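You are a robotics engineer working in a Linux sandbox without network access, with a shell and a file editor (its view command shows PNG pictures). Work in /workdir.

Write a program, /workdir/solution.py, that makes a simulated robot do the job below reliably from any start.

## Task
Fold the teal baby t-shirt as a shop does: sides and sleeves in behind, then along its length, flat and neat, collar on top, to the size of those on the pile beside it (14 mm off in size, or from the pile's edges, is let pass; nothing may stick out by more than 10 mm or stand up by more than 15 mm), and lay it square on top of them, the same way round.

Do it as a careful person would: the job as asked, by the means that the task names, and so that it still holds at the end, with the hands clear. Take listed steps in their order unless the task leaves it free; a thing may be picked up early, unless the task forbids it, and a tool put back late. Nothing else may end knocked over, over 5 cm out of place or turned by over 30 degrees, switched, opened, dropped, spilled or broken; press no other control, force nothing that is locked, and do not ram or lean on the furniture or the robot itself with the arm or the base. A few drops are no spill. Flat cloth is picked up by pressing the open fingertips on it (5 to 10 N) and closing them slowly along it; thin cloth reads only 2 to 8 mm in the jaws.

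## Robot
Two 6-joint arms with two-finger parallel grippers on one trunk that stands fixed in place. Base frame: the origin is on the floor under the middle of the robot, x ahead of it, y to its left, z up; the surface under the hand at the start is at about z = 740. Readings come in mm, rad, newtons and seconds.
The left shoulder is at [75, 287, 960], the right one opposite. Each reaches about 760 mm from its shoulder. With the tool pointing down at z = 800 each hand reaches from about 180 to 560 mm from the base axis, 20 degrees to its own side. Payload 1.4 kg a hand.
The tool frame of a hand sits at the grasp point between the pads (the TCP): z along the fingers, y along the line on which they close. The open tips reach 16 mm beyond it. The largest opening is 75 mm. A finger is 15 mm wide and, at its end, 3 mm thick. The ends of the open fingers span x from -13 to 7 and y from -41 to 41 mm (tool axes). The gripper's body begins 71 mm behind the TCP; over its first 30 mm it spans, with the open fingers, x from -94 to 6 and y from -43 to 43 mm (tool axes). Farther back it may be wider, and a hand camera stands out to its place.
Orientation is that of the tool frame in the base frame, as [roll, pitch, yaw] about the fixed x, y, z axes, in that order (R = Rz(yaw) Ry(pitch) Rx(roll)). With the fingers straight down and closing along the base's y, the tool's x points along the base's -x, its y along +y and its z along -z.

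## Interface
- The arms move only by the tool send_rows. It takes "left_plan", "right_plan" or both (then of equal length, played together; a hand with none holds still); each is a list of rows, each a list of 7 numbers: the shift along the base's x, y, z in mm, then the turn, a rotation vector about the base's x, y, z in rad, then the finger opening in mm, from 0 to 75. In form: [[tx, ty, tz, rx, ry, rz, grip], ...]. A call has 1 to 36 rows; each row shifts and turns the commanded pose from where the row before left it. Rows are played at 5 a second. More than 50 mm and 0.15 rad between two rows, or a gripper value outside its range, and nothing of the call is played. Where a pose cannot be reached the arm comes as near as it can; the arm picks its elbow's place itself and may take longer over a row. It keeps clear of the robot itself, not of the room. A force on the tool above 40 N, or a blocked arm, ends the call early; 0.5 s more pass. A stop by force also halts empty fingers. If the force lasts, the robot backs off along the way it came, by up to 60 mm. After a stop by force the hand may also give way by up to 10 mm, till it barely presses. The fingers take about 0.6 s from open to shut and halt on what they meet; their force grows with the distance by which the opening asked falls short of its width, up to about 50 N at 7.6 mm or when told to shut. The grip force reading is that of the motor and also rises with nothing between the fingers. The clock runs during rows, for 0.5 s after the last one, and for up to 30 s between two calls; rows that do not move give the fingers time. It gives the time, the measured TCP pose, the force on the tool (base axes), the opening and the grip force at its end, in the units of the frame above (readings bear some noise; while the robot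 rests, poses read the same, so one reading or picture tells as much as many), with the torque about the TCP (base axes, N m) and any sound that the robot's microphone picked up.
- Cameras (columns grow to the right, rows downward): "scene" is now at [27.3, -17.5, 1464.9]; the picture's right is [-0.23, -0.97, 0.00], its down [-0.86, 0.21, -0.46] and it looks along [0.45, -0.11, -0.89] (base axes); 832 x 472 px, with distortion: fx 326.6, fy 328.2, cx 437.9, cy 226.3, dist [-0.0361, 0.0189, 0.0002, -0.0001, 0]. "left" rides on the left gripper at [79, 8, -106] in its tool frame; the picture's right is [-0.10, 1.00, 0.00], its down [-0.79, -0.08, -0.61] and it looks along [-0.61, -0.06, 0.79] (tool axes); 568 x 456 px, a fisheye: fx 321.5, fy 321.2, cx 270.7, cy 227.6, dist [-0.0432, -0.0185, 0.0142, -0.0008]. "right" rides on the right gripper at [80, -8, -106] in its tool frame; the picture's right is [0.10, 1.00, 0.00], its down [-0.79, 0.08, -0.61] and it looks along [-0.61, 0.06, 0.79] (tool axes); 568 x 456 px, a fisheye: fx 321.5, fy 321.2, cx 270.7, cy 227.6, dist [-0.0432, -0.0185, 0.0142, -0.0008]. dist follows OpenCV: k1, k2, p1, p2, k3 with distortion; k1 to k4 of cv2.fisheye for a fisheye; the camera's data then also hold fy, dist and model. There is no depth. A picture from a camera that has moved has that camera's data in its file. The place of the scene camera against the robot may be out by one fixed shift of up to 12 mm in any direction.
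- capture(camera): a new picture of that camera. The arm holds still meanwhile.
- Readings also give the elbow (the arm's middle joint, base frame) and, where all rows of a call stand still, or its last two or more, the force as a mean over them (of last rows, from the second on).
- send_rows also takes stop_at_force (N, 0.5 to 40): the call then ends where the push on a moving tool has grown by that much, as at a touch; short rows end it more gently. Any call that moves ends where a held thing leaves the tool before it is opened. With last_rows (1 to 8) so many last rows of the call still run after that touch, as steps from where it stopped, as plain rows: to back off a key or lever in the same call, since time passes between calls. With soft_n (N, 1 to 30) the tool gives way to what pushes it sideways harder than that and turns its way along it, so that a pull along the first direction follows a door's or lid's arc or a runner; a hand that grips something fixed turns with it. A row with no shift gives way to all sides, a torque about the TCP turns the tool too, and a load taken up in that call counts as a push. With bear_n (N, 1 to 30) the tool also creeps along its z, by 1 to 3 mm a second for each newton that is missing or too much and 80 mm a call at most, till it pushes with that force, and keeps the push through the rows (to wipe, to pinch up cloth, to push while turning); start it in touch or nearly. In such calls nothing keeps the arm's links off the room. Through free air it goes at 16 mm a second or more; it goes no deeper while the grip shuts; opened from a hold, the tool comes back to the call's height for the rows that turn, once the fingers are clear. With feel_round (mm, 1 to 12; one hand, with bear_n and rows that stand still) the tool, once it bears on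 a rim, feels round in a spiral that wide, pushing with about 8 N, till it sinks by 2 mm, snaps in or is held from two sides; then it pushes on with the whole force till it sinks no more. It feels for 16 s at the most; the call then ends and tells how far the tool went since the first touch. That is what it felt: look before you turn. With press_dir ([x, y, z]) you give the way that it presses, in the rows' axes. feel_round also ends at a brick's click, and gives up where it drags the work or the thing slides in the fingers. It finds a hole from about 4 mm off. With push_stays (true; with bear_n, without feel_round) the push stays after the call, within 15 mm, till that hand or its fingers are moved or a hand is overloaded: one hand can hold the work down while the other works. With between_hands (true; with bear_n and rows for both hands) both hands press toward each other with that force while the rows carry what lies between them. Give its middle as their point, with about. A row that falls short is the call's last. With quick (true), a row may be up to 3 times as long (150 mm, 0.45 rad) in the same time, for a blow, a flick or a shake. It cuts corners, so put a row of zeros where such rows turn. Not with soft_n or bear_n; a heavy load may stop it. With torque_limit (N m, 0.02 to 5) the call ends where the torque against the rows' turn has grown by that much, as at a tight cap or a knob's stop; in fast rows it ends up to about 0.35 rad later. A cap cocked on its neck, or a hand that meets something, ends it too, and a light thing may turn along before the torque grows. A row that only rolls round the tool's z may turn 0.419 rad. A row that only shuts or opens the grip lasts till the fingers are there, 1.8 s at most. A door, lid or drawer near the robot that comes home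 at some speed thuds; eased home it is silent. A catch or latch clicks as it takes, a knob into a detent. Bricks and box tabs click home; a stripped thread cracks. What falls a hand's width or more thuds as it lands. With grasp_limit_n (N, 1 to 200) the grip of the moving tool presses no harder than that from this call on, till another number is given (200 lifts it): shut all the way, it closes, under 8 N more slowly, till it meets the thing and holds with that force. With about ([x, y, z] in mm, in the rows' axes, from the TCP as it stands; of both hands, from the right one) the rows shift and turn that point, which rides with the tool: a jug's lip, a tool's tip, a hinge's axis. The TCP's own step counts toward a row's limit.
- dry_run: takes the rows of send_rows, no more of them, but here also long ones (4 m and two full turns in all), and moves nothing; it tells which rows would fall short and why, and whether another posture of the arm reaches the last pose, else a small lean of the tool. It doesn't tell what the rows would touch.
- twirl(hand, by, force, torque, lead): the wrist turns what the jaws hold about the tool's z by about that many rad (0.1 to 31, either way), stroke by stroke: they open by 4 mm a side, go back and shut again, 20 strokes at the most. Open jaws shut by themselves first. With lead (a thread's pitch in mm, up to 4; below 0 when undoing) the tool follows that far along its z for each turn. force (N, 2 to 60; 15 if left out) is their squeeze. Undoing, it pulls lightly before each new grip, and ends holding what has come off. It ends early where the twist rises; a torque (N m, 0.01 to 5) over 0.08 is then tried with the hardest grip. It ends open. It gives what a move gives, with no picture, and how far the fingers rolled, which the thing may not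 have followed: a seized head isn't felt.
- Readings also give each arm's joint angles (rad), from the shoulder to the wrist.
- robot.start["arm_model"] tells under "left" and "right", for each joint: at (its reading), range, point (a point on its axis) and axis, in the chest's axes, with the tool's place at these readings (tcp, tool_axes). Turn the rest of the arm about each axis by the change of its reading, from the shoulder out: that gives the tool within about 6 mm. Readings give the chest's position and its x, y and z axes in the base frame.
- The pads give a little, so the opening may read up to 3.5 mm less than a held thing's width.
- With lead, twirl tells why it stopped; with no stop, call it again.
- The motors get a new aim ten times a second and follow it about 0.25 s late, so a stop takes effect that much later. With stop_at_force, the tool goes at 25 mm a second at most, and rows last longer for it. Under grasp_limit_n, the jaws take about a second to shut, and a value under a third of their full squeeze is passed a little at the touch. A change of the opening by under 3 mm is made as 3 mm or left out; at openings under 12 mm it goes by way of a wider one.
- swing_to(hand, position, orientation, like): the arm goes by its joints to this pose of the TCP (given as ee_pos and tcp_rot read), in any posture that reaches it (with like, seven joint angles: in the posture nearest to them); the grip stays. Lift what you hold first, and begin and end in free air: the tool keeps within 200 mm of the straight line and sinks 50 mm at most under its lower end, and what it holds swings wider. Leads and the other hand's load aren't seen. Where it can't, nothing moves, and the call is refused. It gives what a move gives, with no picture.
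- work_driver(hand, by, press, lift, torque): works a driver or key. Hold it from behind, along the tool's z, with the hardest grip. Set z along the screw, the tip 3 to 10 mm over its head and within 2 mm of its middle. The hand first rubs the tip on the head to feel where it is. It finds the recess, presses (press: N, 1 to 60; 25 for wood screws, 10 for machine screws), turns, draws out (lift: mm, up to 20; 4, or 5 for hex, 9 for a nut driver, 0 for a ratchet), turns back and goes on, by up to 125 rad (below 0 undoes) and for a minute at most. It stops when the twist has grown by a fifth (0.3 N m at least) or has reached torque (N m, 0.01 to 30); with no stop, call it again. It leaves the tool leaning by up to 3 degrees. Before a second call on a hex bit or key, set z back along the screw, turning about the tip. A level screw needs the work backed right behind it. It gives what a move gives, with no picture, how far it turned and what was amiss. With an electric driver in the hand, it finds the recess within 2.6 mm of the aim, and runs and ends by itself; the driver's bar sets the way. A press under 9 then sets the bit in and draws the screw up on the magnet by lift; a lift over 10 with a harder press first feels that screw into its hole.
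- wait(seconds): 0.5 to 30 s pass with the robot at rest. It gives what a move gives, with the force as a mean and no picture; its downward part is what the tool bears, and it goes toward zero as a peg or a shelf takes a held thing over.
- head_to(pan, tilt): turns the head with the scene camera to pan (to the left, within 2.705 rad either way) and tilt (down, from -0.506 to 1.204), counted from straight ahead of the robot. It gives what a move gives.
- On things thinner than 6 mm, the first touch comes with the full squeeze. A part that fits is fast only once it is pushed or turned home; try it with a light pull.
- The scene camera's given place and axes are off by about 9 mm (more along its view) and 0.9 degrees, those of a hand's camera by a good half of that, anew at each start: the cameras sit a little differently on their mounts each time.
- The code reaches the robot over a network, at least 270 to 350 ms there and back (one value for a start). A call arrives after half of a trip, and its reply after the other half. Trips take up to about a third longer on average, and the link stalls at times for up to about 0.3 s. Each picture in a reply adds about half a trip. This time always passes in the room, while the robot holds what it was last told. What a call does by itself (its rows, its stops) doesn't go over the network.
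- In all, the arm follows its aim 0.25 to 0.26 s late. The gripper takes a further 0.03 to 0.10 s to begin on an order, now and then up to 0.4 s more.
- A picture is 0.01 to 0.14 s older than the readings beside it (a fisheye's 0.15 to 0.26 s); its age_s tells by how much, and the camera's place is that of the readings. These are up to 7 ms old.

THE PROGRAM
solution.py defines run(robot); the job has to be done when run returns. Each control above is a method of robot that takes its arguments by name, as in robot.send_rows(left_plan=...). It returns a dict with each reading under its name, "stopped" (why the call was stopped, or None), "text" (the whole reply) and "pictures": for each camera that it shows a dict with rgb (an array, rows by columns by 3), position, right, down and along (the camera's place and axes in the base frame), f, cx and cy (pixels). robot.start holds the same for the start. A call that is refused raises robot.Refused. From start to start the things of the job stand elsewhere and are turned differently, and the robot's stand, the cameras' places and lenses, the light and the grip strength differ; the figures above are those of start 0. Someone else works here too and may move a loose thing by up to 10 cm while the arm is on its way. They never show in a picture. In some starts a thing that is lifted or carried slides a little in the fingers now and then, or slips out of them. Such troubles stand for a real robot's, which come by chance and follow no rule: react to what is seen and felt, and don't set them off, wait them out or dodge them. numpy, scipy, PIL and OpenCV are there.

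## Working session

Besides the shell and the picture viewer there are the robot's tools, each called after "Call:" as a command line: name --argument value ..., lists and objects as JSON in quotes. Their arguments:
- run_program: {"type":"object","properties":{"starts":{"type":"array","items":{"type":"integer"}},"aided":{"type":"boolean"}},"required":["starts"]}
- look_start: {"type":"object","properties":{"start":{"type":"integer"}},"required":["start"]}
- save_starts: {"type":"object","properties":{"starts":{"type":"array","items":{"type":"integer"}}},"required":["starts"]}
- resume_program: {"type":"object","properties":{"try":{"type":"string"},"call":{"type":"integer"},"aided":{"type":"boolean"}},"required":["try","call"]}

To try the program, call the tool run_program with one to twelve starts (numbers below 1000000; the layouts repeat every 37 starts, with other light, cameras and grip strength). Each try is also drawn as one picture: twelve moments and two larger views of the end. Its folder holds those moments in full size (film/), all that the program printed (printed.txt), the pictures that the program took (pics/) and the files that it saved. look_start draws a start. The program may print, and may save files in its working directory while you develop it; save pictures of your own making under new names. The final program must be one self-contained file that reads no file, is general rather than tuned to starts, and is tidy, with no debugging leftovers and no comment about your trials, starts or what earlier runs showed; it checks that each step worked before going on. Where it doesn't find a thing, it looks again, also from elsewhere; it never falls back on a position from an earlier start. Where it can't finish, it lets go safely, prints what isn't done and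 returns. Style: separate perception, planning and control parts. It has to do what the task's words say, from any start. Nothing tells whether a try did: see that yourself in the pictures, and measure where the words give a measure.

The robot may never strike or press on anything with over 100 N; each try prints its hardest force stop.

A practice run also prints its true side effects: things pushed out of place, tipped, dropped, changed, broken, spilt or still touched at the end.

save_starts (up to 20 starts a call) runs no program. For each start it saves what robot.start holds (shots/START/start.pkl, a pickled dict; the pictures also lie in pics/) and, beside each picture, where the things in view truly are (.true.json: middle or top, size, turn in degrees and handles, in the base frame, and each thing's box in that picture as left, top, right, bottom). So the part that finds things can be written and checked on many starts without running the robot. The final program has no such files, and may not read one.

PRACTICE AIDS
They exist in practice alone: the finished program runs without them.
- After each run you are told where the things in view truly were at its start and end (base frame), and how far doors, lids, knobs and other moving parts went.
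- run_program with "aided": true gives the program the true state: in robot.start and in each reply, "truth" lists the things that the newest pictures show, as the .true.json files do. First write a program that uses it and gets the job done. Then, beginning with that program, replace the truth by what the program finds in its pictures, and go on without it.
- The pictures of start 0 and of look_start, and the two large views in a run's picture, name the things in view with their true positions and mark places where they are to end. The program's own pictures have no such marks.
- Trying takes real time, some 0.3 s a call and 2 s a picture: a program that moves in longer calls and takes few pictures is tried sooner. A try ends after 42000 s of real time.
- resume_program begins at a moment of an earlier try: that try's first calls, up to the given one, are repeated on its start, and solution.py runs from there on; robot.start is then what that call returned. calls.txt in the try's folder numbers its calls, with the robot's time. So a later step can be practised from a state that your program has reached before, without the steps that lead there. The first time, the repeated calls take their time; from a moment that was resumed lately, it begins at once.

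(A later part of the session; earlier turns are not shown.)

```bash
cd /workdir/dev; cat d_plan.py
```

```text
# --------------------------------------------------------------------------------------- planning: the cloth

PARK = {"left": Pose([265, 420, 965], [30 * DEG, 0, 0], 40), "right": Pose([198, -220, 985], [0, 12 * DEG, 0], 40)}
CREASE = np.array([70.0, 74.0])  # from the shirt's middle to a side fold, near the hem and near the shoulder
CREASE_AT = (50.0, 280.0)
CUFF_HOLD, CORNER_HOLD = np.array([252.0, 184.0]), np.array([26.0, 117.0])
END_HOLD = 15.0  # in from the sides, where the hands hold an end of the shirt
HEM_GOAL = np.array([324.0, 3.5])  # where the hem comes to lie, from where it was
NEAREST_HEM = 246.0
PILE_GAP = 27.0  # between the pile and the folded shirt beside it
BALANCE = -12.0  # of the folded shirt, from its middle
LANDING = 6.5  # along the pile, where the roll is aimed
LEANING_ON = 7.0  # degrees by which the hand leans on in the roll, against the drag of the shirt's thick end
HELD_GOAL = Frame((7, -2), -2 * DEG)  # how the shirt is to lie on the pile while held: it settles from there
# The way on which the folded shirt's right edge is rolled over: first from the foot of the pile, then from its right
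# edge; leftward and up, in shares of the width that hangs from the hand, and the hand's tilt in degrees.
RISING = np.array([(-0.88, 0.47, 2), (-0.53, 0.71, -14), (-0.06, 0.81, -28), (0.26, 0.91, -38)])
SINKING = np.array([(0.38, 0.73, -44), (0.58, 0.73, -49), (0.77, 0.62, -53), (0.885, 0.45, -56), (0.96, 0.28, -58),
                    (0.985, 0.125, -58)])
TRAIL = 6.0
PATS = (35, 38), (35, -38), (-55, -38), (-25, 40), (-56, 42), (-67, 46)

# bite: of the inner fingertip from the rim; gap: of the outer one; thick: the cloth under the lower one;
# holds: the least reading of a good pinch; force: with which the fingertips press.
Cloth = namedtuple("Cloth", "bite gap thick holds force")
SINGLE, HEM = Cloth(18, 9, 1.5, 1.0, 6), Cloth(21, 12, 1.5, 2.2, 6)
# Ways to scoop up the folded shirt's edge, each for the case that the one before has missed a layer.
# depth: how much of the edge gets into the jaws; by the rest of the bite the shirt is pushed away.
Scoop = namedtuple("Scoop", "cloth tilt depth")
SCOOPS = (Scoop(Cloth(42, 10, 0, 5.6, 6), 25, 27), Scoop(Cloth(47, 10, 0, 5.6, 6), 20, 31),
          Scoop(Cloth(50, 10, 0, 4.5, 6), 17, 35))

# Poses from which a hand looks at the flat shirt: along it, to the hand's side, up; yaw, lean and tilt in degrees.
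LOOKOUTS = ((30, 170, 90, -45, 0, 0), (60, 130, 90, -90, 0, -35), (170, 160, 100, -90, 5, 0), (110, 70, 80, 0, 0, -45),
            (0, 60, 110, -10, -5, 0), (40, -20, 75, 10, -5, 0), (10, -160, 100, 45, 0, 0))


def plan_lookout(room, hand, poses, frame, lookout):
    """The path of one hand to a lookout while the other stays, or None if there is no room for it."""
    u, v, height, *angles = np.multiply(lookout, [1, SIDE[hand], 1, SIDE[hand], 1, SIDE[hand]])
    goal = Pose(at_height(frame.world([u + max(265 - frame.origin[0], 0), v]), height), np.multiply(angles, DEG), 60)
    path = plan_moves(room, {hand: Move(poses[hand], goal, free_goal=(0.3, 0.3, 0.3), roam=45.0)}, still=poses)[hand]
    spare = room.spare_along({hand: path, other(hand): [poses[other(hand)]] * len(path)})
    return path if (spare > np.minimum(spare[:, :1], 0) - 4).all() else None


class Grab:
    """A pinch of an edge: the inner fingertip presses on the spot, the outer one sweeps in from beyond the rim."""

    def __init__(self, spot, inward, angles, outline, cloth):
        self.spot, self.cloth = np.array(spot, float), cloth
        self.sense = np.sign(closing_line(angles) @ inward)
        self.yaw, self.lean, self.tilt = angles[0], angles[1], self.sense * angles[2]
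        self.inward = level(self.sense * closing_line(angles))
        self.opening = 20.0
        while self.opening < min((cloth.bite + 28) / np.cos(self.tilt), 70) and any(
                cv2.pointPolygonTest(outline.astype(np.float32), self.spot + beside * heading(self.yaw) - (
                    self.opening + 1.5) * np.cos(self.tilt) * self.inward[:2], True) > -cloth.gap for beside in (-6, 0, 6)):
            self.opening += 1

    def closing(self):
        low = self.cloth.thick + 4 * abs(np.sin(self.lean))
        return [Pose(at_height(self.spot, low + (grip / 2 + 2) * abs(np.sin(self.tilt)))
                     - self.inward * (grip / 2 + 1.5 + 0.1 * (self.opening - grip)) * np.cos(self.tilt),
                     [self.yaw, self.lean, self.sense * self.tilt], grip)
                for grip in np.linspace(self.opening, 0, int(self.opening / 5.2) + 1)]

    def letting_go(self, pose):
        """From a pinch that has missed, back up to where the next one begins."""
        start = self.closing()[0]
        return [pose.toward(start, 0.4).moved(8 * UP), start.moved(12 * UP), start.moved(20 * UP)]

    def bite_deeper(self):
        self.spot += 3 * self.inward[:2]
        self.opening = min(self.opening + 4, 75)
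        self.tilt -= 3 * DEG * (self.cloth is SINGLE)


def reflect(point, a, b):
    along, d = unit(np.subtract(b, a)), np.subtract(point, a)
    return a + 2 * (d @ along) * along - d


def fold_way(here, flat, goal, height, fullness=1.6):
    """The way of a held edge over its fold line, from here on: short of taut, so that the rest is not dragged."""
    s = np.linspace(-1, 1, 81)[:, None]
    power = np.where(s < 0, 1.4, fullness)
    way = flat + (s + 1) / 2 * (goal - flat) + height * (1 - abs(s) ** power) ** (1 / power) * UP
    return np.vstack([here, way[np.argmin(np.linalg.norm(way - here, axis=1)) + 3:]])


def side_holds(side, shape):
    """Where the hands hold one side of the shirt: at the cuff and near the hem, as far as these still lie out."""
    k, holds = SIDE[side], {}
    for hand, uv, part in ((side, CUFF_HOLD, shape[:, 0] > 150), (other(side), CORNER_HOLD, shape[:, 0] < 50)):
        outermost = max(shape[part], key=lambda point: k * point[1])
        if cv2.pointPolygonTest(shape.astype(np.float32), uv * [1, k], True) > 5:
            holds[hand] = uv * [1, k]
        elif k * outermost[1] > 105:
            holds[hand] = outermost - [0, k * SINGLE.bite]
    return holds


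def side_moves(side, frame, holds, crease, held=None):
    """The hands take one side over the crease: from where they hold it, or else from where they should."""
    k, moves = SIDE[side], {}
    for hand, uv in holds.items():
        end = reflect(uv, *np.transpose([CREASE_AT, k * crease]))
        flat = at_height(frame.world(uv), 0)
        goal = at_height(frame.world(end), 16 + 3 * (hand != side or side == "right"))
        yaw, turn = (20 * DEG, 0.15) if hand == side else (25 * DEG, 0.35)
        start = held[hand] if held else Pose(flat, [frame.angle + k * yaw, 0, 0], 0)
        moves[hand] = Move(start, Pose(goal, [2 * frame.angle - start.angles[0], 0, k * 18 * DEG], 0),
                           (0, 0, 0) if held else (turn, 0.35, 0), (turn, 0.4, 0.3), sweep=0 if held else 17 * k,
                           way=fold_way(start.tip, flat, goal, 0.42 * np.linalg.norm(uv - end)),
                           yawing=sorted((-k * 40 * DEG, k * np.pi)))
    return moves


def tightening_moves(side, before, frame, excess, held):
    """The held side follows the shirt along its length, and is drawn on by twice what its crease lies too far out."""
    excess, moves = np.nan_to_num(np.where(np.isnan(excess), excess[::-1], excess)) + 2, {}
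    for hand, pose in held.items():
        pull = np.clip(excess[int(hand == side)], -2, 12)
        shift = frame.turned([(before.local(pose.tip) - frame.local(pose.tip))[0], -2 * SIDE[side] * pull])
        moves[hand] = Move(pose, pose.moved(level(shift)), free_goal=(0.1, 0.2, 0.15))
    return moves


def end_angles(hand, frame, tilt):
    """A hand at an end of the shirt closes along it and leans in from its own side. tilt: the nearer finger lower."""
    return np.array([frame.angle - SIDE[hand] * 90 * DEG, 30 * DEG, SIDE[hand] * tilt * DEG])


def hem_holds(shape):
    """Where the hands hold the corners of a shape's nearer end."""
    holds, (u, v) = {}, shape.T
    for hand, k in SIDE.items():
        across = np.median(k * v[(abs(u.min() + 45 - u) < 15) & (k * v > 30)]) - END_HOLD
        holds[hand] = np.array([u[abs(k * v - across) < 5].min() + HEM.bite, k * across])
    return holds


def hem_stances(frame, holds):
    poses = {h: Pose(at_height(frame.world(uv), 0), end_angles(h, frame, 4), 0) for h, uv in holds.items()}
    return {h: Move(p, p, (0.12, 0.12, 0), (0.12, 0.12, 0), sweep=-18 * SIDE[h]) for h, p in poses.items()}


def end_lifts(frame, held, tops):
    """The held end goes up to where the hands point down."""
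    return {h: Move(pose, Pose(tops[h], end_angles(h, frame, 0), 0), free_goal=(0.15, 0.2, 0.3),
                    way=[pose.tip, pose.tip + 25 * UP, tops[h]]) for h, pose in held.items()}


def end_lays(frame, held, goals, run, height, tilt):
    """The held end comes down at its goals, on an arch whose top lies run before them."""
    moves = {}
    for hand, uv in goals.items():
        goal = at_height(frame.world(uv), 29)
        way = fold_way(held[hand].tip, at_height(frame.world(uv - [2 * run, 0]), 0), goal, height)
        moves[hand] = Move(held[hand], Pose(goal, end_angles(hand, frame, -tilt), 0), free_goal=(0.15, 0.2, 0.4), way=way)
    return moves


def pressing_track(spot, yaw, shift=(0, 0), opening=72):
    """Both fingertips stay on the cloth, so the hand keeps its angles. The soft arm trails its aim, which goes on."""
    goal = spot + level(np.add(shift, TRAIL * unit(shift)))
    return Track([spot, goal], [(yaw, 0, 0)] * 2, [(0.4, 0, 0), (0, 0.3, 0)], opening)


def beside(pile):
    return Frame(pile.world([LANDING, -PILE_SIZE[1] - PILE_GAP]), pile.angle)


def sliding_track(packet, goal):
    """Two fingertips take the folded shirt to its goal. The last stretch runs to the left, so that the soft arm trails
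    its aim in a known way."""
    spot, turn = np.array([BALANCE, 0]), 1.065 * (goal.angle - packet.angle)
    way = [packet.world(spot), goal.world(spot - [0, 45]), goal.world(spot + [0, TRAIL])]
    angles = [(goal.angle - share * turn, 0, 0) for share in (1, 0.1, 0)]
    return Track([at_height(xy, 5) for xy in way], angles, [(0.15, 0, 0), (0, 0.3, 0)], 72)


def side_hold(shape, scoop):
    """Where the hand holds the folded shirt: at its right edge, where it balances."""
    return np.array([BALANCE, shape[abs(shape[:, 0] - BALANCE) < 12, 1].min() + scoop.cloth.bite])


def plan_roll(room, poses, packet, shape, pile, scoop):
    """The folded shirt's right edge is rolled over to the pile's left edge. Its other edge stays on the table until
    the shirt leans, which keeps the folds shut, and slides onto the pile while the hand bears most of the weight.
    The shirt turns with the hand's lean, so an arm that is short of room rather tilts the hand less."""
    half, hanging = PILE_SIZE[1] / 2, PILE_SIZE[1] + 1.5 - scoop.depth
    v, z = np.vstack([RISING[:, :2] * hanging - [half + 15, PILE_TOP], SINKING[:, :2] * hanging - [half, 0]]).T
    astray = np.interp(v, (-105, 20), (1, 0))[:, None] * beside(pile).local(packet.origin)
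    places = pile.world(np.column_stack([np.full_like(v, LANDING + BALANCE), v]) + astray)
    way = ([at_height(packet.world(side_hold(shape, scoop) + [0, on]), up) for on, up in ((0, 4), (3, 24))]
           + [at_height(xy, PILE_TOP + up) for xy, up in zip(places, z)])
    tilts = np.concatenate([[scoop.tilt, scoop.tilt - 6], RISING[:, 2], SINKING[:, 2]])[:, None]
    early, late = np.interp(tilts, (-28, scoop.tilt), (0, 1)), np.interp(tilts, (-58, -44), (1, 0))
    middle, tilted = 1 - early - late, np.interp(tilts, (-49, 0), (1, 0))
    angles = ((pile.angle + early * (packet.angle - pile.angle)) * [1, 0, 0]
              + (tilts * UP + [0, 21, 0] - early * [0, LEANING_ON, 0]) * DEG)
    changes = [[0, 18, 0] - early * [0, 3, 0], early * [7, 2, 0], early * [0, 1.5, 0], early * [0, 0, 2],
               tilted * [0, 0, 10], middle * [6, 0, 0], late * [12, -9, 0], late * [0, 0, 8], late * [2, 2.5, 0]]
    track = Track(way, angles, [np.multiply(change, DEG) for change in changes], 0, sweep=-0.65 * scoop.cloth.bite)
    return plan_moves(room, {"left": track}, 26, 53, poses, 24)["left"]


def squaring_move(held, goal, lying):
    """The held edge goes to where it belongs, and draws the shirt after it. It cannot push it to the right.
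    lying: how the shirt lies in the frame of its goal."""
    hold = goal.local(held.tip)
    shift = np.clip(1.1 * (lying.local(hold) - hold), (-25, -2), (25, 30))
    end = Pose(held.tip + level(goal.turned(shift)), held.angles - [np.clip(1.2 * lying.angle, -0.25, 0.06), 0, 0], 0)
    lift = (12 + np.clip(shift[1], 0, 18)) * UP
    return Move(held, end, free_goal=(0.03, 0.1, 0.2), way=[held.tip, held.tip + lift, end.tip + lift, end.tip])


def release_moves(grab, pose, opening, out):
    """The jaws open without lifting the cloth's edge, then sweep outward over it and rise."""
    across = grab.sense * pose.axes[:, 1]
    outward = unit(level(across))
    opens = [pose.moved(-across * (grip - 4) / 2 + outward * shift, grip)
             for grip, shift in ((0.55 * opening, 0.18 * opening), (opening, 0.4 * opening))]
    way = [opens[-1].tip + a * outward + b * UP for a, b in ((0, 0), (0.75 * out, 3), (out, 14), (out - 6, 42))]
    return opens, Move(opens[-1], Pose(way[-1], pose.angles * [1, 1, 0.7], opening), free_goal=(0.1, 0.3, 0.5), way=way)
```

```bash
cd /workdir/dev; cat e_ctl.py z_dbg.py
```

```text
# ----------------------------------------------------------------------------------------------------- control

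class Arms:
    """Plays paths of real poses. command: what the robot was last told, in terms of its own readings."""

    def __init__(self, robot):
        self.robot, self.reading = robot, robot.start
        self.room = Room(900, -600, Calibration().errors)
        self.command = {h: self.read(h) for h in HANDS}
        DBG.arms = self  # DEV

    def real(self, hand, pose):
        return convert(self.room.errors[hand].real, [pose])[0]

    @property
    def aim(self):
        return {h: self.real(h, pose) for h, pose in self.command.items()}

    def read(self, hand):
        axes = Rotation.from_euler("xyz", self.reading[hand + "_tcp_rot"]).as_matrix()
        return Pose(self.reading[hand + "_ee_pos"] + axes @ TIP, tool_angles(axes), min(75.0, self.opening(hand)))

    def opening(self, hand):
        return float(self.reading[hand + "_opening"])

    def plan(self, moves, step=42.0, hover=0.0):
        return DBG.spare(self.room, plan_moves(self.room, moves, step, hover, self.aim))  # DEV
        return plan_moves(self.room, moves, step, hover, self.aim)

    def route(self, goals, starts=None):
        """Free paths to these poses, clear of the room and of the other arm."""
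        paths = self.plan({h: Move((starts or self.aim)[h], goal, roam=45.0) for h, goal in goals.items()})
        return {h: path[1:] for h, path in paths.items()}

    def play(self, paths, **options):
        """True if all rows were played; otherwise the aims are set to where the hands are."""
        dense = {h: [self.aim[h]] for h in paths}
        for k in range(max(len(path) for path in paths.values())):
            goals = {h: path[min(k, len(path) - 1)] for h, path in paths.items()}
            count = max(len(line(dense[h][-1], goal)) for h, goal in goals.items())
            for h, goal in goals.items():
                dense[h] += line(dense[h][-1], goal, least=count)
        told = {h: [self.command[h]] + convert(self.room.errors[h].read, path[1:]) for h, path in dense.items()}
        rows = {h: [[*(b.tcp - a.tcp), *turn_between(a.axes, b.axes), float(np.clip(b.grip, 0, 75))]
                    for a, b in zip(path, path[1:])] for h, path in told.items()}
        for first in range(0, len(next(iter(rows.values()))), 36):
            plans = {h + "_plan": np.array(r[first:first + 36]).tolist() for h, r in rows.items()}
            self.reading = self.robot.send_rows(**plans, **options)
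            for h, path in told.items():
                self.command[h] = path[min(first + 36, len(path) - 1)]
            DBG.call(self, dense, options)  # DEV
            if self.reading["stopped"] or "out of reach" in self.reading["text"]:
                for h in paths:
                    self.command[h] = self.read(h).moved(grip=self.command[h].grip)
                return False
        return True

    def move(self, paths):
        if not self.play(paths):
            raise Again("a hand was stopped on its way")

    def bear(self, paths, force):
        """Plays the paths with the fingertips pressing down."""
        played = self.play(paths, bear_n=force, press_dir=[0, 0, -1])
        for h in paths:
            self.command[h] = self.command[h].moved((self.read(h).tip[2] - 6 * played - self.command[h].tip[2]) * UP)
        return played

    def park(self, hands=HANDS, rise=0.0):
        lifted = {h: self.aim[h].moved(rise * UP) for h in hands}
        way = self.route({h: PARK[h] for h in hands}, lifted)
        self.move({h: [lifted[h]] * (rise > 0) + way[h] for h in hands})

    def back_off(self):
        """Opens the hands where they are and takes them out of the way."""
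        low = [h for h in HANDS if self.aim[h].tip[2] < TABLE_Z + 150]
        self.play({h: [self.aim[h].moved(6 * UP, max(self.aim[h].grip, 24))] * 3 for h in HANDS})
        if low:
            self.play({h: line(self.aim[h], self.aim[h].moved(45 * UP), 15) for h in low})
        self.play(self.route(PARK))

    def hover(self, poses, height):
        way = self.route({h: p.moved((height + 16) * UP) for h, p in poses.items()})
        self.move({h: way[h] + [p.moved(height * UP)] for h, p in poses.items()})

    def touch(self, hand, pose):
        """Feels down for the table, on which the hand should stand in this pose, and sets its known height right.
        A hand that leans far skids rather than presses; then it is set down anew, more lightly."""
        force = 9 if pose.angles[1] > 31 * DEG and abs(pose.angles[2]) < 15 * DEG else 12
        for _ in range(3):
            start = self.aim[hand]
            met = not self.play({hand: line(start, pose.moved(-18 * UP), 1.5)}, stop_at_force=force)
            off = self.real(hand, self.read(hand)).tip - pose.tip
            DBG.p('touch', hand, met, off[2], 'skid', np.hypot(*off[:2]), force)  # DEV
            if not met or np.hypot(*off[:2]) > 9:
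                self.move({hand: [self.aim[hand].moved(z * UP) for z in (20, 45, 40)]})
                self.command[hand] = self.read(hand).moved(grip=pose.grip)
                self.move({hand: [pose.moved(z * UP) for z in (20, 15, 12, 10)]})
                force = 6
            elif start.tip[2] - self.aim[hand].tip[2] > 2:
                self.room.errors[hand].shift -= np.clip(off[2], -8, 8) * UP
                return

    def pinch(self, grabs):
        """Sets the open fingertips on the cloth, presses, and closes them along it."""
        closing = {h: grab.closing() for h, grab in grabs.items()}
        self.move({h: [poses[0].moved(z * UP) for z in (20, 15, 12, 10)] for h, poses in closing.items()})
        for hand, poses in closing.items():
            self.touch(hand, poses[0])
        paths = {h: poses[:1] * 3 + poses + [poses[-1].moved(0.3 * grabs[h].inward)] for h, poses in closing.items()}
        force = max(grab.cloth.force for grab in grabs.values())
        if not self.bear(paths, force):
            self.bear({h: [p for p in path if p.grip <= self.opening(h)] + path[-1:] for h, path in paths.items()}, force)

    def carry(self, paths):
        """Moves held cloth. If a hold is lost before most of the way is done, the cloth is laid back."""
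        if self.play({h: path[1:] + path[-1:] for h, path in paths.items()}):
            if all(self.opening(h) > 0.5 for h in paths):
                return
        hand, path = next(iter(paths.items()))
        done = int(np.argmin([np.linalg.norm(p.tip - self.aim[hand].tip) for p in path]))
        DBG.p('CARRY STOPPED', done, len(path))  # DEV
        if done > 0.7 * len(path):
            self.play({h: path[done:] for h, path in paths.items()})
            return
        self.play({h: path[done::-1] for h, path in paths.items()})
        raise Again("the cloth slipped out of the fingers")

    def settle(self, hands):
        """The soft joints stop short of their aim: it is set on by as much."""
        lags = {h: self.aim[h].tip - self.real(h, self.read(h)).tip for h in hands}
        paths = {h: [self.aim[h].moved(np.clip(lag, -10, 10))] * 2 for h, lag in lags.items() if np.linalg.norm(lag) > 4}
        if paths:
            self.play(paths)

    def release(self, grabs, opening, out):
        steps = {h: release_moves(grab, self.aim[h], opening, out) for h, grab in grabs.items()}
        away = self.plan({h: move for h, (_, move) in steps.items()}, 14)
        way = self.route({h: PARK[h] for h in grabs}, {h: away[h][-1] for h in grabs})
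        if not self.play({h: steps[h][0] + away[h][1:] + way[h] for h in grabs}):
            self.back_off()

    def press_along(self, tracks, force):
        """Sets the fingertips on the cloth, takes it along the tracks and rises from it."""
        paths = self.plan(tracks, 13, 40)
        way = self.route({h: path[0].moved(50 * UP) for h, path in paths.items()})
        self.move({h: way[h] + [path[0].moved(z * UP) for z in (30, 15, 5)] for h, path in paths.items()})
        self.bear({h: path[:1] * 5 + path[1:] + path[-1:] for h, path in paths.items()}, force)
        self.move({h: [self.aim[h].moved(z * UP) for z in (25, 50)] for h in paths})


class Dbg:
    def __init__(s):
        s.f = open('log.txt', 'w'); s.t0 = time.time(); s.n = 0; s.arms = None; s.tag = ''; s.calls = 0
    def p(s, *a):
        print(*[np.round(x, 1) if isinstance(x, (np.ndarray, float)) else x for x in a], file=s.f, flush=True)
    def begin(s, robot):
        if 'VARY' in globals(): VARY(robot)
    def call(s, arms, paths, options):
        r = arms.reading
        out = '  t%.1f w%.0f n%d %s' % (r['time_s'], time.time() - s.t0, max(map(len, paths.values())), ','.join(options)[:4])
        for h in paths:
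            m = arms.real(h, arms.read(h)); a = arms.aim[h]
            out += ' |%s tip %s err %s r%s F %s op %.1f' % (h[0], m.tip.round(0), (m.tip - a.tip).round(1), (turn_between(a.axes, m.axes) / DEG).round(0), np.round(r[h + '_force']), arms.opening(h))
        stop = r['stopped'] or ''
        print(out.replace('. ', ' ').replace('.]', ']').replace('  ', ' '), 'touch' if 'as much as was asked' in stop else stop and 'STOP ' + stop, file=s.f, flush=True)
        extra = [l for l in r['text'].split('\n') if 'reach' in l]
        if extra: s.p('   REACH', str(extra)[:300])
    def spare(s, room, paths):
        a = room.spare({h: (np.array([q.tip for q in p]), np.array([q.angles for q in p])) for h, p in paths.items()})
        i, j = np.unravel_index(a.argmin(), a.shape)
        names = [h[0] + n for h in paths for n in ('Reach', 'Furn', 'Table', 'Body', 'Fold')] + ['AA', 'AA', 'HH']
        if a.min() < 1: s.p('   SPARE', round(a.min()), names[i], '%d/%d' % (j, a.shape[1]), s.tag)
        return paths
    def snap(s, robot, cam):
        import pickle
        r = robot.capture(camera=cam); s.n += 1
        with open('snap_%02d_%s_%s.pkl' % (s.n, s.tag, cam), 'wb') as f:
            pickle.dump(dict(pic=r['pictures'][cam], truth=r.get('truth'), reading={k: v for k, v in (s.arms.reading if s.arms else {}).items() if k not in ('pictures', 'text', 'truth')}), f)
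        t = {x['name'].split()[x['name'].startswith('folded')]: x for x in r.get('truth') or []}
        s.last = t.get('teal')
        if cam == 'scene' and 'teal' in t and 'yellow' in t:
            s.p('   TRUE', s.tag, str([t['teal'].get(k) for k in ('centre', 'top_z', 'neck')]).replace('.0', ''), 'pile', str(t['yellow']['centre'][:2] + [t['yellow']['yaw'] + 90]).replace('.0', ''))
        return r
    def look(s, job, tag, cam='scene'):
        s.tag = tag; s.snap(job.arms.robot, cam)
    def pinched(s, job, grabs, attempt):
        for h, g in grabs.items():
            s.p('PINCH', h, attempt, job.arms.opening(h), 'yaw', round(g.yaw / DEG), 'lean', round(g.lean / DEG), 'tilt', round(g.tilt / DEG), 'open', g.opening, 'z', job.arms.real(h, job.arms.read(h)).tip[2] - TABLE_Z)
            if job.arms.opening(h) < g.cloth.holds or g.cloth.bite > 30: s.look(job, 'shut', h)
    def end(s, job):
        arms, P = job.arms, job.pile
        if not job.arms.robot.start.get('truth'): return
        p = Pose(at_height(P.world([-40, 0]), 235), [P.angle, 0, 0], 0)
        path = arms.plan({'left': Move(arms.aim['left'], p, free_goal=(.1, .2, .03), roam=45)})
        if arms.room.spare_along(path).min() > -2:
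            arms.play({'left': path['left'][1:] + path['left'][-1:] * 2}); s.look(job, 'top', 'left')
            import pickle
            v = job.eyes.calibration.view(job.eyes.sighting('left', arms.read('left')))
            pickle.dump((v.place, v.axes, P.origin, P.angle), open('topview.pkl', 'wb'))


DBG = Dbg()
```

```bash
cd /workdir/dev; cat b_see.py
```

```text
# -------------------------------------------------------------------------------------------------- perception

def mirrored(half):
    half = np.array(half, float)
    return np.vstack([half, half[::-1] * [1, -1]])


SHIRT = mirrored([(0, 134.5), (206, 134.5), (191, 173), (260, 216), (267, 214), (301, 158), (345.5, 56), (355, 45),
                  (344, 22), (342, 8)])
STRIP = mirrored([(0, 78), (336, 78), (346, 54), (354, 45), (345, 22)])
FOLDED = mirrored([(-90, 0), (-86, 62), (-64, 70), (-19, 78), (51, 81), (68, 74), (74, 52), (82, 44), (75, 25)])
PILE_SIZE = np.array([178.0, 163.0])
TABLE_AREA = (100, -420), (880, 650)
HEAD_POSES = (0.2, 1.05), (0.55, 1.0), (-0.2, 1.0)


class View:
    """A picture and the camera that took it."""

    def __init__(self, picture):
        self.rgb = cv2.GaussianBlur(picture["rgb"].astype(np.float32), (0, 0), 0.6)
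        self.place = np.array(picture["position"], float)
        self.axes = np.array([picture[name] for name in ("right", "down", "along")], float)
        self.lens = picture

    def pixels(self, points):
        x, y, z = np.moveaxis((np.asarray(points, float) - self.place) @ self.axes.T, -1, 0)
        k = self.lens["dist"]
        if self.lens["model"] == "fisheye":
            radius = np.maximum(np.hypot(x, y), 1e-9)
            angle = np.arctan2(radius, z)
            scale = angle * np.polyval([k[3], k[2], k[1], k[0], 1], angle ** 2) / radius
            u, v = x * scale, y * scale
        else:
            a, b = x / np.maximum(z, 1.0), y / np.maximum(z, 1.0)
            square = a * a + b * b
            scale = np.polyval([k[4], k[1], k[0], 1], square)
            u = a * scale + 2 * k[2] * a * b + k[3] * (square + 2 * a * a)
            v = b * scale + 2 * k[3] * a * b + k[2] * (square + 2 * b * b)
        return np.stack([self.lens["cx"] + self.lens["f"] * u, self.lens["cy"] + self.lens["fy"] * v], -1)

    def fingertip_offset(self, pose):
        """A hand camera sits a little off its stated place: the fingertips in its picture tell how far, or None."""
        def seen(points):
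            return self.pixels(pose.tcp + np.array(points, float) @ pose.axes.T)

        stencil = np.zeros(self.rgb.shape[:2], np.float32)
        for margin, weight in ((3.0, -1.0), (0.0, 1.0)):
            for side in (1, -1):
                wedge = [(6, -margin, 11 + 2 * margin), (6, 2.5 + margin, 11 + 2 * margin),
                         (6, 10 + margin, -11), (-2, -margin, -8)]
                corners = seen([(x, side * (pose.grip / 2 + y), z) for x, y, z in wedge])
                cv2.fillPoly(stencil, [np.round(corners * 16).astype(np.int32)], weight, shift=4)
        left, top, wide, tall = cv2.boundingRect((stencil != 0).astype(np.uint8))
        slack = 26
        window = self.rgb[top - slack:top + tall + slack, left - slack:left + wide + slack]
        plain = ~is_teal(window)
        dark = plain & (window[..., 0] < np.percentile(window[..., 0][plain], [10, 90]).mean())
        score = cv2.matchTemplate(dark.astype(np.float32), stencil[top:top + tall, left:left + wide], cv2.TM_CCORR)
        _, best, _, shift = cv2.minMaxLoc(cv2.GaussianBlur(score, (0, 0), 1.0))
        if best < 0.45 * (stencil > 0).sum():
            return None
        return (slack - np.array(shift)) * np.linalg.norm(pose.tip - self.place) / self.lens["f"]


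def tealness(rgb):
    return (rgb[..., 1] - rgb[..., 0]) / (rgb[..., 1] + rgb[..., 0] + 8)


def warmth(rgb):
    return (rgb[..., 0] - rgb[..., 2]) / (rgb[..., 0] + rgb[..., 2] + 8)


def is_teal(rgb):
    return (tealness(rgb) > 0.1) & (warmth(rgb) < -0.05)


def is_yellow(rgb):
    green = (2 * rgb[..., 1] - rgb[..., 0] - rgb[..., 2]) / (rgb.sum(-1) + 12)
    return (green > 0.055) & (warmth(rgb) > 0.2)


class Patch:
    """A coloured thing seen from above: the outline of its largest piece, and the points and outward normals of
    all its rim that is its own and not that of an arm in front of it."""

    def __init__(self, outline, points, normals):
        self.outline, self.points, self.normals = outline, points, normals
        self.centre = centroid(outline)

    def rim(self, keep=slice(None)):
        return self.points[keep], self.normals[keep]

    def box(self, angle):
        """The frame of the smallest box around it, headed as near to this angle as may be."""
        middle, _, degrees = cv2.minAreaRect(self.outline.astype(np.float32))
        return Frame(middle, angle + wrapped(4 * (degrees * DEG - angle)) / 4)

    def crease(self, frame, side):
        """How far one side's edge lies from the shirt's middle, near the hem and near the shoulder (nan if hidden)."""
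        u, v = (frame.local(self.points) * [1, SIDE[side]]).T
        on_edge = (SIDE[side] * self.normals @ frame.v > 0.9) & (v > 40)
        stretches = [v[on_edge & (low < u) & (u < high)] for low, high in ((8, 100), (235, 325))]
        return np.array([np.median(found) if len(found) > 10 else np.nan for found in stretches])


def outward(outline):
    return unit(np.roll(outline, -4, 0) - np.roll(outline, 4, 0))[:, ::-1] * [-1, 1]


def centroid(polygon):
    moments = cv2.moments(polygon.astype(np.float32))
    return np.array([moments["m10"], moments["m01"]]) / moments["m00"]


class TopView:
    """The level plane at one height, redrawn from a view at a pixel a millimetre."""

    def __init__(self, view, low, high, height):
        self.low = np.round(low)
        x, y = np.meshgrid(np.arange(self.low[0], high[0]), np.arange(self.low[1], high[1]))
        where = view.pixels(np.dstack([x, y, np.full_like(x, TABLE_Z + height)])).astype(np.float32)
        self.rgb = cv2.remap(view.rgb, where, None, cv2.INTER_LINEAR)

    def colour(self, points):
        where = (np.asarray(points) - self.low).astype(np.float32)
        return cv2.remap(self.rgb, where.reshape(1, -1, 2), None, cv2.INTER_LINEAR).reshape(where.shape[:-1] + (3,))

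    def patch(self, is_colour):
        mask = cv2.morphologyEx(is_colour(self.rgb).astype(np.uint8), cv2.MORPH_OPEN, np.ones((3, 3), np.uint8))
        contours = cv2.findContours(mask, cv2.RETR_EXTERNAL, cv2.CHAIN_APPROX_NONE)[0]
        pieces = []
        for contour in sorted(contours, key=cv2.contourArea, reverse=True):
            if cv2.contourArea(contour) > (300 if pieces else 1500):
                points = gaussian_filter1d(contour[:, 0] + self.low, 1.5, axis=0, mode="wrap")
                normals = outward(points)
                pieces.append((points + 0.5 * normals, normals))
        if not pieces:
            return None
        points, normals = map(np.vstack, zip(*pieces))
        beyond = self.colour(points + 5.5 * normals)
        wood = ((warmth(beyond) > max(0.55 * np.percentile(warmth(beyond), 80), 0.08))
                & (beyond[:, 0] > 0.5 * np.percentile(beyond[:, 0], 80)))
        own = minimum_filter1d(wood, 7, mode="wrap")
        return Patch(pieces[0][0], points[own], normals[own])


Fit = namedtuple("Fit", "frame share scale")


def distance_map(shape):
    """A function that tells how far points lie outside a polygon."""
    low = np.floor(shape.min(0)) - 100
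    inside = np.zeros((2 * np.ptp(shape, axis=0) + 400).astype(int)[::-1], np.uint8)
    cv2.fillPoly(inside, [np.round((shape - low) * 32).astype(np.int32)], 1, shift=4)
    depth = cv2.distanceTransform(1 - inside, cv2.DIST_L2, 5) - cv2.distanceTransform(inside, cv2.DIST_L2, 5)
    depth = cv2.GaussianBlur(depth.astype(float) / 2, (0, 0), 1.5)
    return lambda uv, order=1: map_coordinates(depth, np.moveaxis(2 * (uv - low), -1, 0)[::-1], order=order, mode="nearest")


def match(shape, rim, guess, reach, turn, scale=0.0):
    """The frame in which a polygon best fits a rim, near a guess, and the share of the rim that then fits."""
    if len(rim[0]) < 30:
        return Fit(guess, 0.0, 1.0)
    outside = distance_map(shape)
    every = max(len(rim[0]) // 120, 1)
    points, normals = rim[0][::every], rim[1][::every]
    probes = guess.local(np.vstack([points + 3 * normals, points - 3 * normals]))
    wanted, pivot = np.repeat([3.0, -3.0], len(points)), probes.mean(0)

    def misfit(x, order):
        x = np.atleast_2d(x)[:, None]
        d = (probes - pivot) * (1 + x[..., 3:4])
        cos, sin = np.cos(x[..., 2]), np.sin(x[..., 2])
        turned = np.stack([cos * d[..., 0] - sin * d[..., 1], sin * d[..., 0] + cos * d[..., 1]], -1)
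        return outside(pivot + x[..., :2] + turned, order) - wanted

    steps = np.arange(-(reach // 5), reach // 5 + 1) * 5.0
    turns = np.arange(-(turn // 0.07), turn // 0.07 + 1) * 0.07
    tries = np.stack(np.meshgrid(steps, steps, turns, [0.0]), -1).reshape(-1, 4)
    doubt = np.array([reach, reach, turn, max(scale, 1e-5)]) / 4
    costs = np.minimum(misfit(tries, 0) ** 2, 64).mean(1) + 0.1 * ((tries / doubt) ** 2).sum(1)
    x = least_squares(lambda x: np.append(misfit(x, 1)[0], x / doubt), tries[np.argmin(costs)],
                      bounds=(-5 * doubt, 5 * doubt), loss="soft_l1", f_scale=2.0, x_scale=doubt, max_nfev=25).x
    frame = Frame((0, 0), guess.angle - x[2])
    frame.origin = guess.world(pivot) - frame.world(pivot + x[:2])
    return Fit(frame, float((abs(misfit(x, 1)) < 4).mean()), 1 + x[3])


def table_edges(top, middle):
    """The table's far and right edges: where the wood's colour ends, beyond the things that lie on it."""
    wood = np.where(is_teal(top.rgb) | is_yellow(top.rgb), np.nan, warmth(top.rgb))
    column, row = np.round(middle - top.low).astype(int)

    def drop(lines):
        profile = np.ma.median(np.ma.masked_invalid(lines), axis=0).filled(np.nanmedian(lines))
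        return int(np.argmin(gaussian_filter1d(profile, 4, order=1)))

    far = column + drop(wood[max(row - 150, 0):row + 300:6, column:])
    right = row - drop(wood[row::-1, max(far - 260, 0):far - 20:6].T)
    return top.low[0] + far, top.low[1] + right


Sighting = namedtuple("Sighting", "camera view pose")  # pose: as the hand that bears the camera reads it

# How far things may be off: an arm's joints, and a camera's place and axes (along and about its own axes).
JOINT_DOUBT = np.array([0.6, 0.7, 1.0, 3.5, 2.5, 2.5]) * DEG
MOUNT_DOUBT = {"scene": np.array([10, 10, 12, DEG, DEG, DEG]),
               **dict.fromkeys(HANDS, np.array([4, 4, 6, 0.5 * DEG, 0.5 * DEG, 0.4 * DEG]))}


class Calibration:
    """Where the arms and the cameras really are. It is made from 36 numbers, each in units of its doubt."""

    def __init__(self, x=np.zeros(36)):
        self.mounts = {camera: doubt * x[6 * k:6 * k + 6] for k, (camera, doubt) in enumerate(MOUNT_DOUBT.items())}
        self.errors = {}
        for hand, y in zip(HANDS, x[18:].reshape(2, 9)):
            # An arm reads its place best with the fingers down, straight ahead of its shoulder; there it only sags.
            ahead, turns = SHOULDER[hand] + [405, 0, -100], JOINT_DOUBT * y[:6]
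            astray = turned_joints(hand, ahead[None], FINGERS_DOWN[None], turns)[0][0] - ahead
            self.errors[hand] = ArmError(hand, turns, [3, 0, -4] + 2.5 * y[6:] - astray)

    def cameras(self, camera, sightings):
        """The real places and axes of one camera in some of its pictures."""
        places, axes = np.array([s.view.place for s in sightings]), np.array([s.view.axes for s in sightings])
        places = places + self.mounts[camera][:3] @ axes
        axes = Rotation.from_rotvec(-self.mounts[camera][3:]).as_matrix() @ axes
        if camera not in HANDS:
            return places, axes
        tips, tools = np.array([s.pose.tip for s in sightings]), np.array([s.pose.axes for s in sightings])
        real_tips, real_tools = self.errors[camera].real(tips, tools)
        turns = real_tools @ tools.swapaxes(1, 2)
        return real_tips + np.einsum("nij,nj->ni", turns, places - tips), axes @ turns.swapaxes(1, 2)

    def view(self, sighting):
        view = copy(sighting.view)
        (view.place,), (view.axes,) = self.cameras(sighting.camera, [sighting])
        return view


def rim_rays(view, centre):
    """The lines of sight to the flat shirt's rim in the camera's axes, and how much each is to be trusted."""
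    patch = TopView(view, centre - 340, centre + 340, 2).patch(is_teal)
    points = np.array([at_height(xy, 2) for xy in patch.points[::6]] if patch else []).reshape(-1, 3)
    pixels = view.pixels(points)
    rays = points[((pixels > 6) & (pixels < np.array(view.rgb.shape[1::-1]) - 7)).all(1)] - view.place
    return unit(rays) @ view.axes.T, 1 / (1 + (rays ** 2).sum(1) / abs(rays[:, 2]) / 250)


def fingertip_misfit(calibration, hand, sightings, offsets):
    """A hand camera's mount must agree with where it sees the fingertips."""
    if not offsets:
        return np.zeros(2)
    tip = sightings[0].view.axes @ (sightings[0].pose.tip - sightings[0].view.place)
    shift = calibration.mounts[hand][:3] + np.cross(calibration.mounts[hand][3:], tip)
    return (shift[:2] - tip[:2] / tip[2] * shift[2] - np.median(offsets, 0)) / 0.7


def calibrate(sightings, guess):
    """The calibration under which all pictures show the flat shirt in one place, and the share of its rim that fits."""
    groups = {camera: [s for s in sightings if s.camera == camera] for camera in MOUNT_DOUBT}
    rims = {camera: [rim_rays(s.view, guess.world([175, 0])) for s in group] for camera, group in groups.items()}
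    weights = np.concatenate([weight for rim in rims.values() for _, weight in rim])
    offsets = {h: [o for o in (s.view.fingertip_offset(s.pose) for s in groups[h]) if o is not None] for h in HANDS}
    outside = distance_map(SHIRT)

    def unpack(x):
        return Calibration(x[3:]), Frame(guess.origin + 20 * x[:2], guess.angle + 2 * DEG * x[2])

    def misfit(calibration, frame):
        points = []
        for camera, group in groups.items():
            for place, axes, (rays, _) in zip(*calibration.cameras(camera, group), rims[camera]):
                rays = rays @ axes
                points.append(place + rays * (TABLE_Z + 2 - place[2]) / rays[:, 2:])
        return outside(frame.local(np.vstack(points)))

    def residuals(x, blur):
        calibration, frame = unpack(x)
        off = misfit(calibration, frame) * weights / blur
        return np.concatenate([x, np.sign(off) * np.sqrt(np.log1p(off ** 2))]
                              + [fingertip_misfit(calibration, h, groups[h], offsets[h]) for h in HANDS])

    x = np.zeros(39)
    for blur in (12, 4, 1):
        x = least_squares(residuals, x, args=(blur,), max_nfev=15, ftol=1e-3).x
    return Calibration(x[3:]), float((abs(misfit(*unpack(x))) < 4).mean())


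class Eyes:
    """Takes the pictures and finds the shirt and the pile in them."""

    def __init__(self, robot):
        self.robot, self.calibration, self.last_seen = robot, Calibration(), {}
        robot.head_to(pan=HEAD_POSES[0][0], tilt=HEAD_POSES[0][1])

    def sighting(self, camera, pose=None):
        return Sighting(camera, View(DBG.snap(self.robot, camera)["pictures"][camera]), pose)  # DEV
        return Sighting(camera, View(self.robot.capture(camera=camera)["pictures"][camera]), pose)

    def scene(self):
        return self.calibration.view(self.sighting("scene"))

    def find(self, is_colour, height, name):
        """The scene picture and the patch of this colour in it. The head turns elsewhere if the thing isn't there."""
        for pan, tilt in HEAD_POSES[1:] + HEAD_POSES[:1]:
            view = self.scene()
            patch = TopView(view, *TABLE_AREA, height).patch(is_colour)
            if patch:
                self.last_seen[is_colour] = patch.outline, height
                return view, patch
            self.robot.head_to(pan=pan, tilt=tilt)
        raise Trouble(f"the {name} is not to be seen")

    def sees_change(self):
        """Whether what the arms leave in sight of a thing's rim is off from where it was last seen."""
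        view = self.scene()
        for is_colour, (outline, height) in self.last_seen.items():
            patch = TopView(view, *TABLE_AREA, height).patch(is_colour)
            if patch and len(patch.points) >= 100:
                DBG.p('unmoved', is_colour.__name__, round(100 * (abs(distance_map(outline)(patch.points)) < 7).mean()), len(patch.points))  # DEV
                if (abs(distance_map(outline)(patch.points)) < 7).mean() < 0.6:
                    return True
        return False

    def shirt(self, height):
        return self.find(is_teal, height, "teal shirt")[1]

    def flat_shirt(self):
        """The frame of the shirt as it lies open, and the table's edges."""
        view, patch = self.find(is_teal, 2, "teal shirt")
        fit = match(SHIRT, patch.rim(), Frame(patch.centre - centroid(SHIRT), 0), 30, 0.6, 0.2)
        if fit.share < 0.7:
            raise Trouble("the shirt does not lie flat and open")
        return fit.frame, table_edges(TopView(view, *TABLE_AREA, 0), patch.centre)

    def packet(self, support, angle, shape=None):
        """The folded shirt's frame and outline. It is thick, most of all at its fold: where its rim faces the camera,
        that is seen near its foot, elsewhere near its top. shape: its known outline, in case some of it is hidden."""
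        view, patch = self.find(is_teal, support + 8, "teal shirt")
        rough = patch.box(angle)

        def corrected(points, normals):
            rays = (points - view.place[:2]) / (view.place[2] - TABLE_Z - support)
            rise = np.interp(rough.local(points)[:, :1], (-80, 80), (18, 4))
            return points - rays * np.where(dot(normals, rays) > 0, rise, -3)

        patch.outline = corrected(patch.outline, outward(patch.outline))
        frame = patch.box(angle)
        if shape is not None and len(patch.points) < 0.9 * len(patch.outline):
            return match(shape, (corrected(*patch.rim()), patch.normals), Frame(frame.origin, angle), 40, 0.2).frame, shape
        return frame, frame.local(patch.outline)

    def held_on_pile(self, pile, hold, depth):
        """How the shirt lies in the pile's frame while a hand holds it, so deep in from its left edge.
        That is told by the edges that face the camera, and by the hand."""
        outline = pile.local(self.shirt(PILE_TOP + 8).outline)
        u, v = (outline - centroid(outline)).T
        near, right = outline[(u < 0) & (abs(v) < 45)], outline[(v < 0) & (abs(u + 10) < 50)]
        turn = np.arctan(theilslopes(*right.T[::-1])[0] - theilslopes(*near.T)[0]) / 2 + 2 * DEG
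        u, v = Frame((0, 0), turn).local(outline).T
        left = Frame((0, 0), turn).local(pile.local(hold))[1] + depth - 4
        middle = np.percentile(u, [4, 99]).mean(), (np.percentile(v, 6) + left) / 2
        return Frame(Frame((0, 0), turn).world(middle), turn)

    def pile(self):
        outline = self.find(is_yellow, PILE_TOP - 8, "pile")[1].outline
        return match(FOLDED, (outline, outward(outline)), Frame(centroid(outline), 0), 10, 0.8).frame


def place_shape(shape, patch, angle):
    """Fits a shape to a patch that is seen whole, wherever it lies."""
    return match(shape, patch.rim(), Frame(patch.centre - Frame((0, 0), angle).world(centroid(shape)), angle), 25, 0.3)
```

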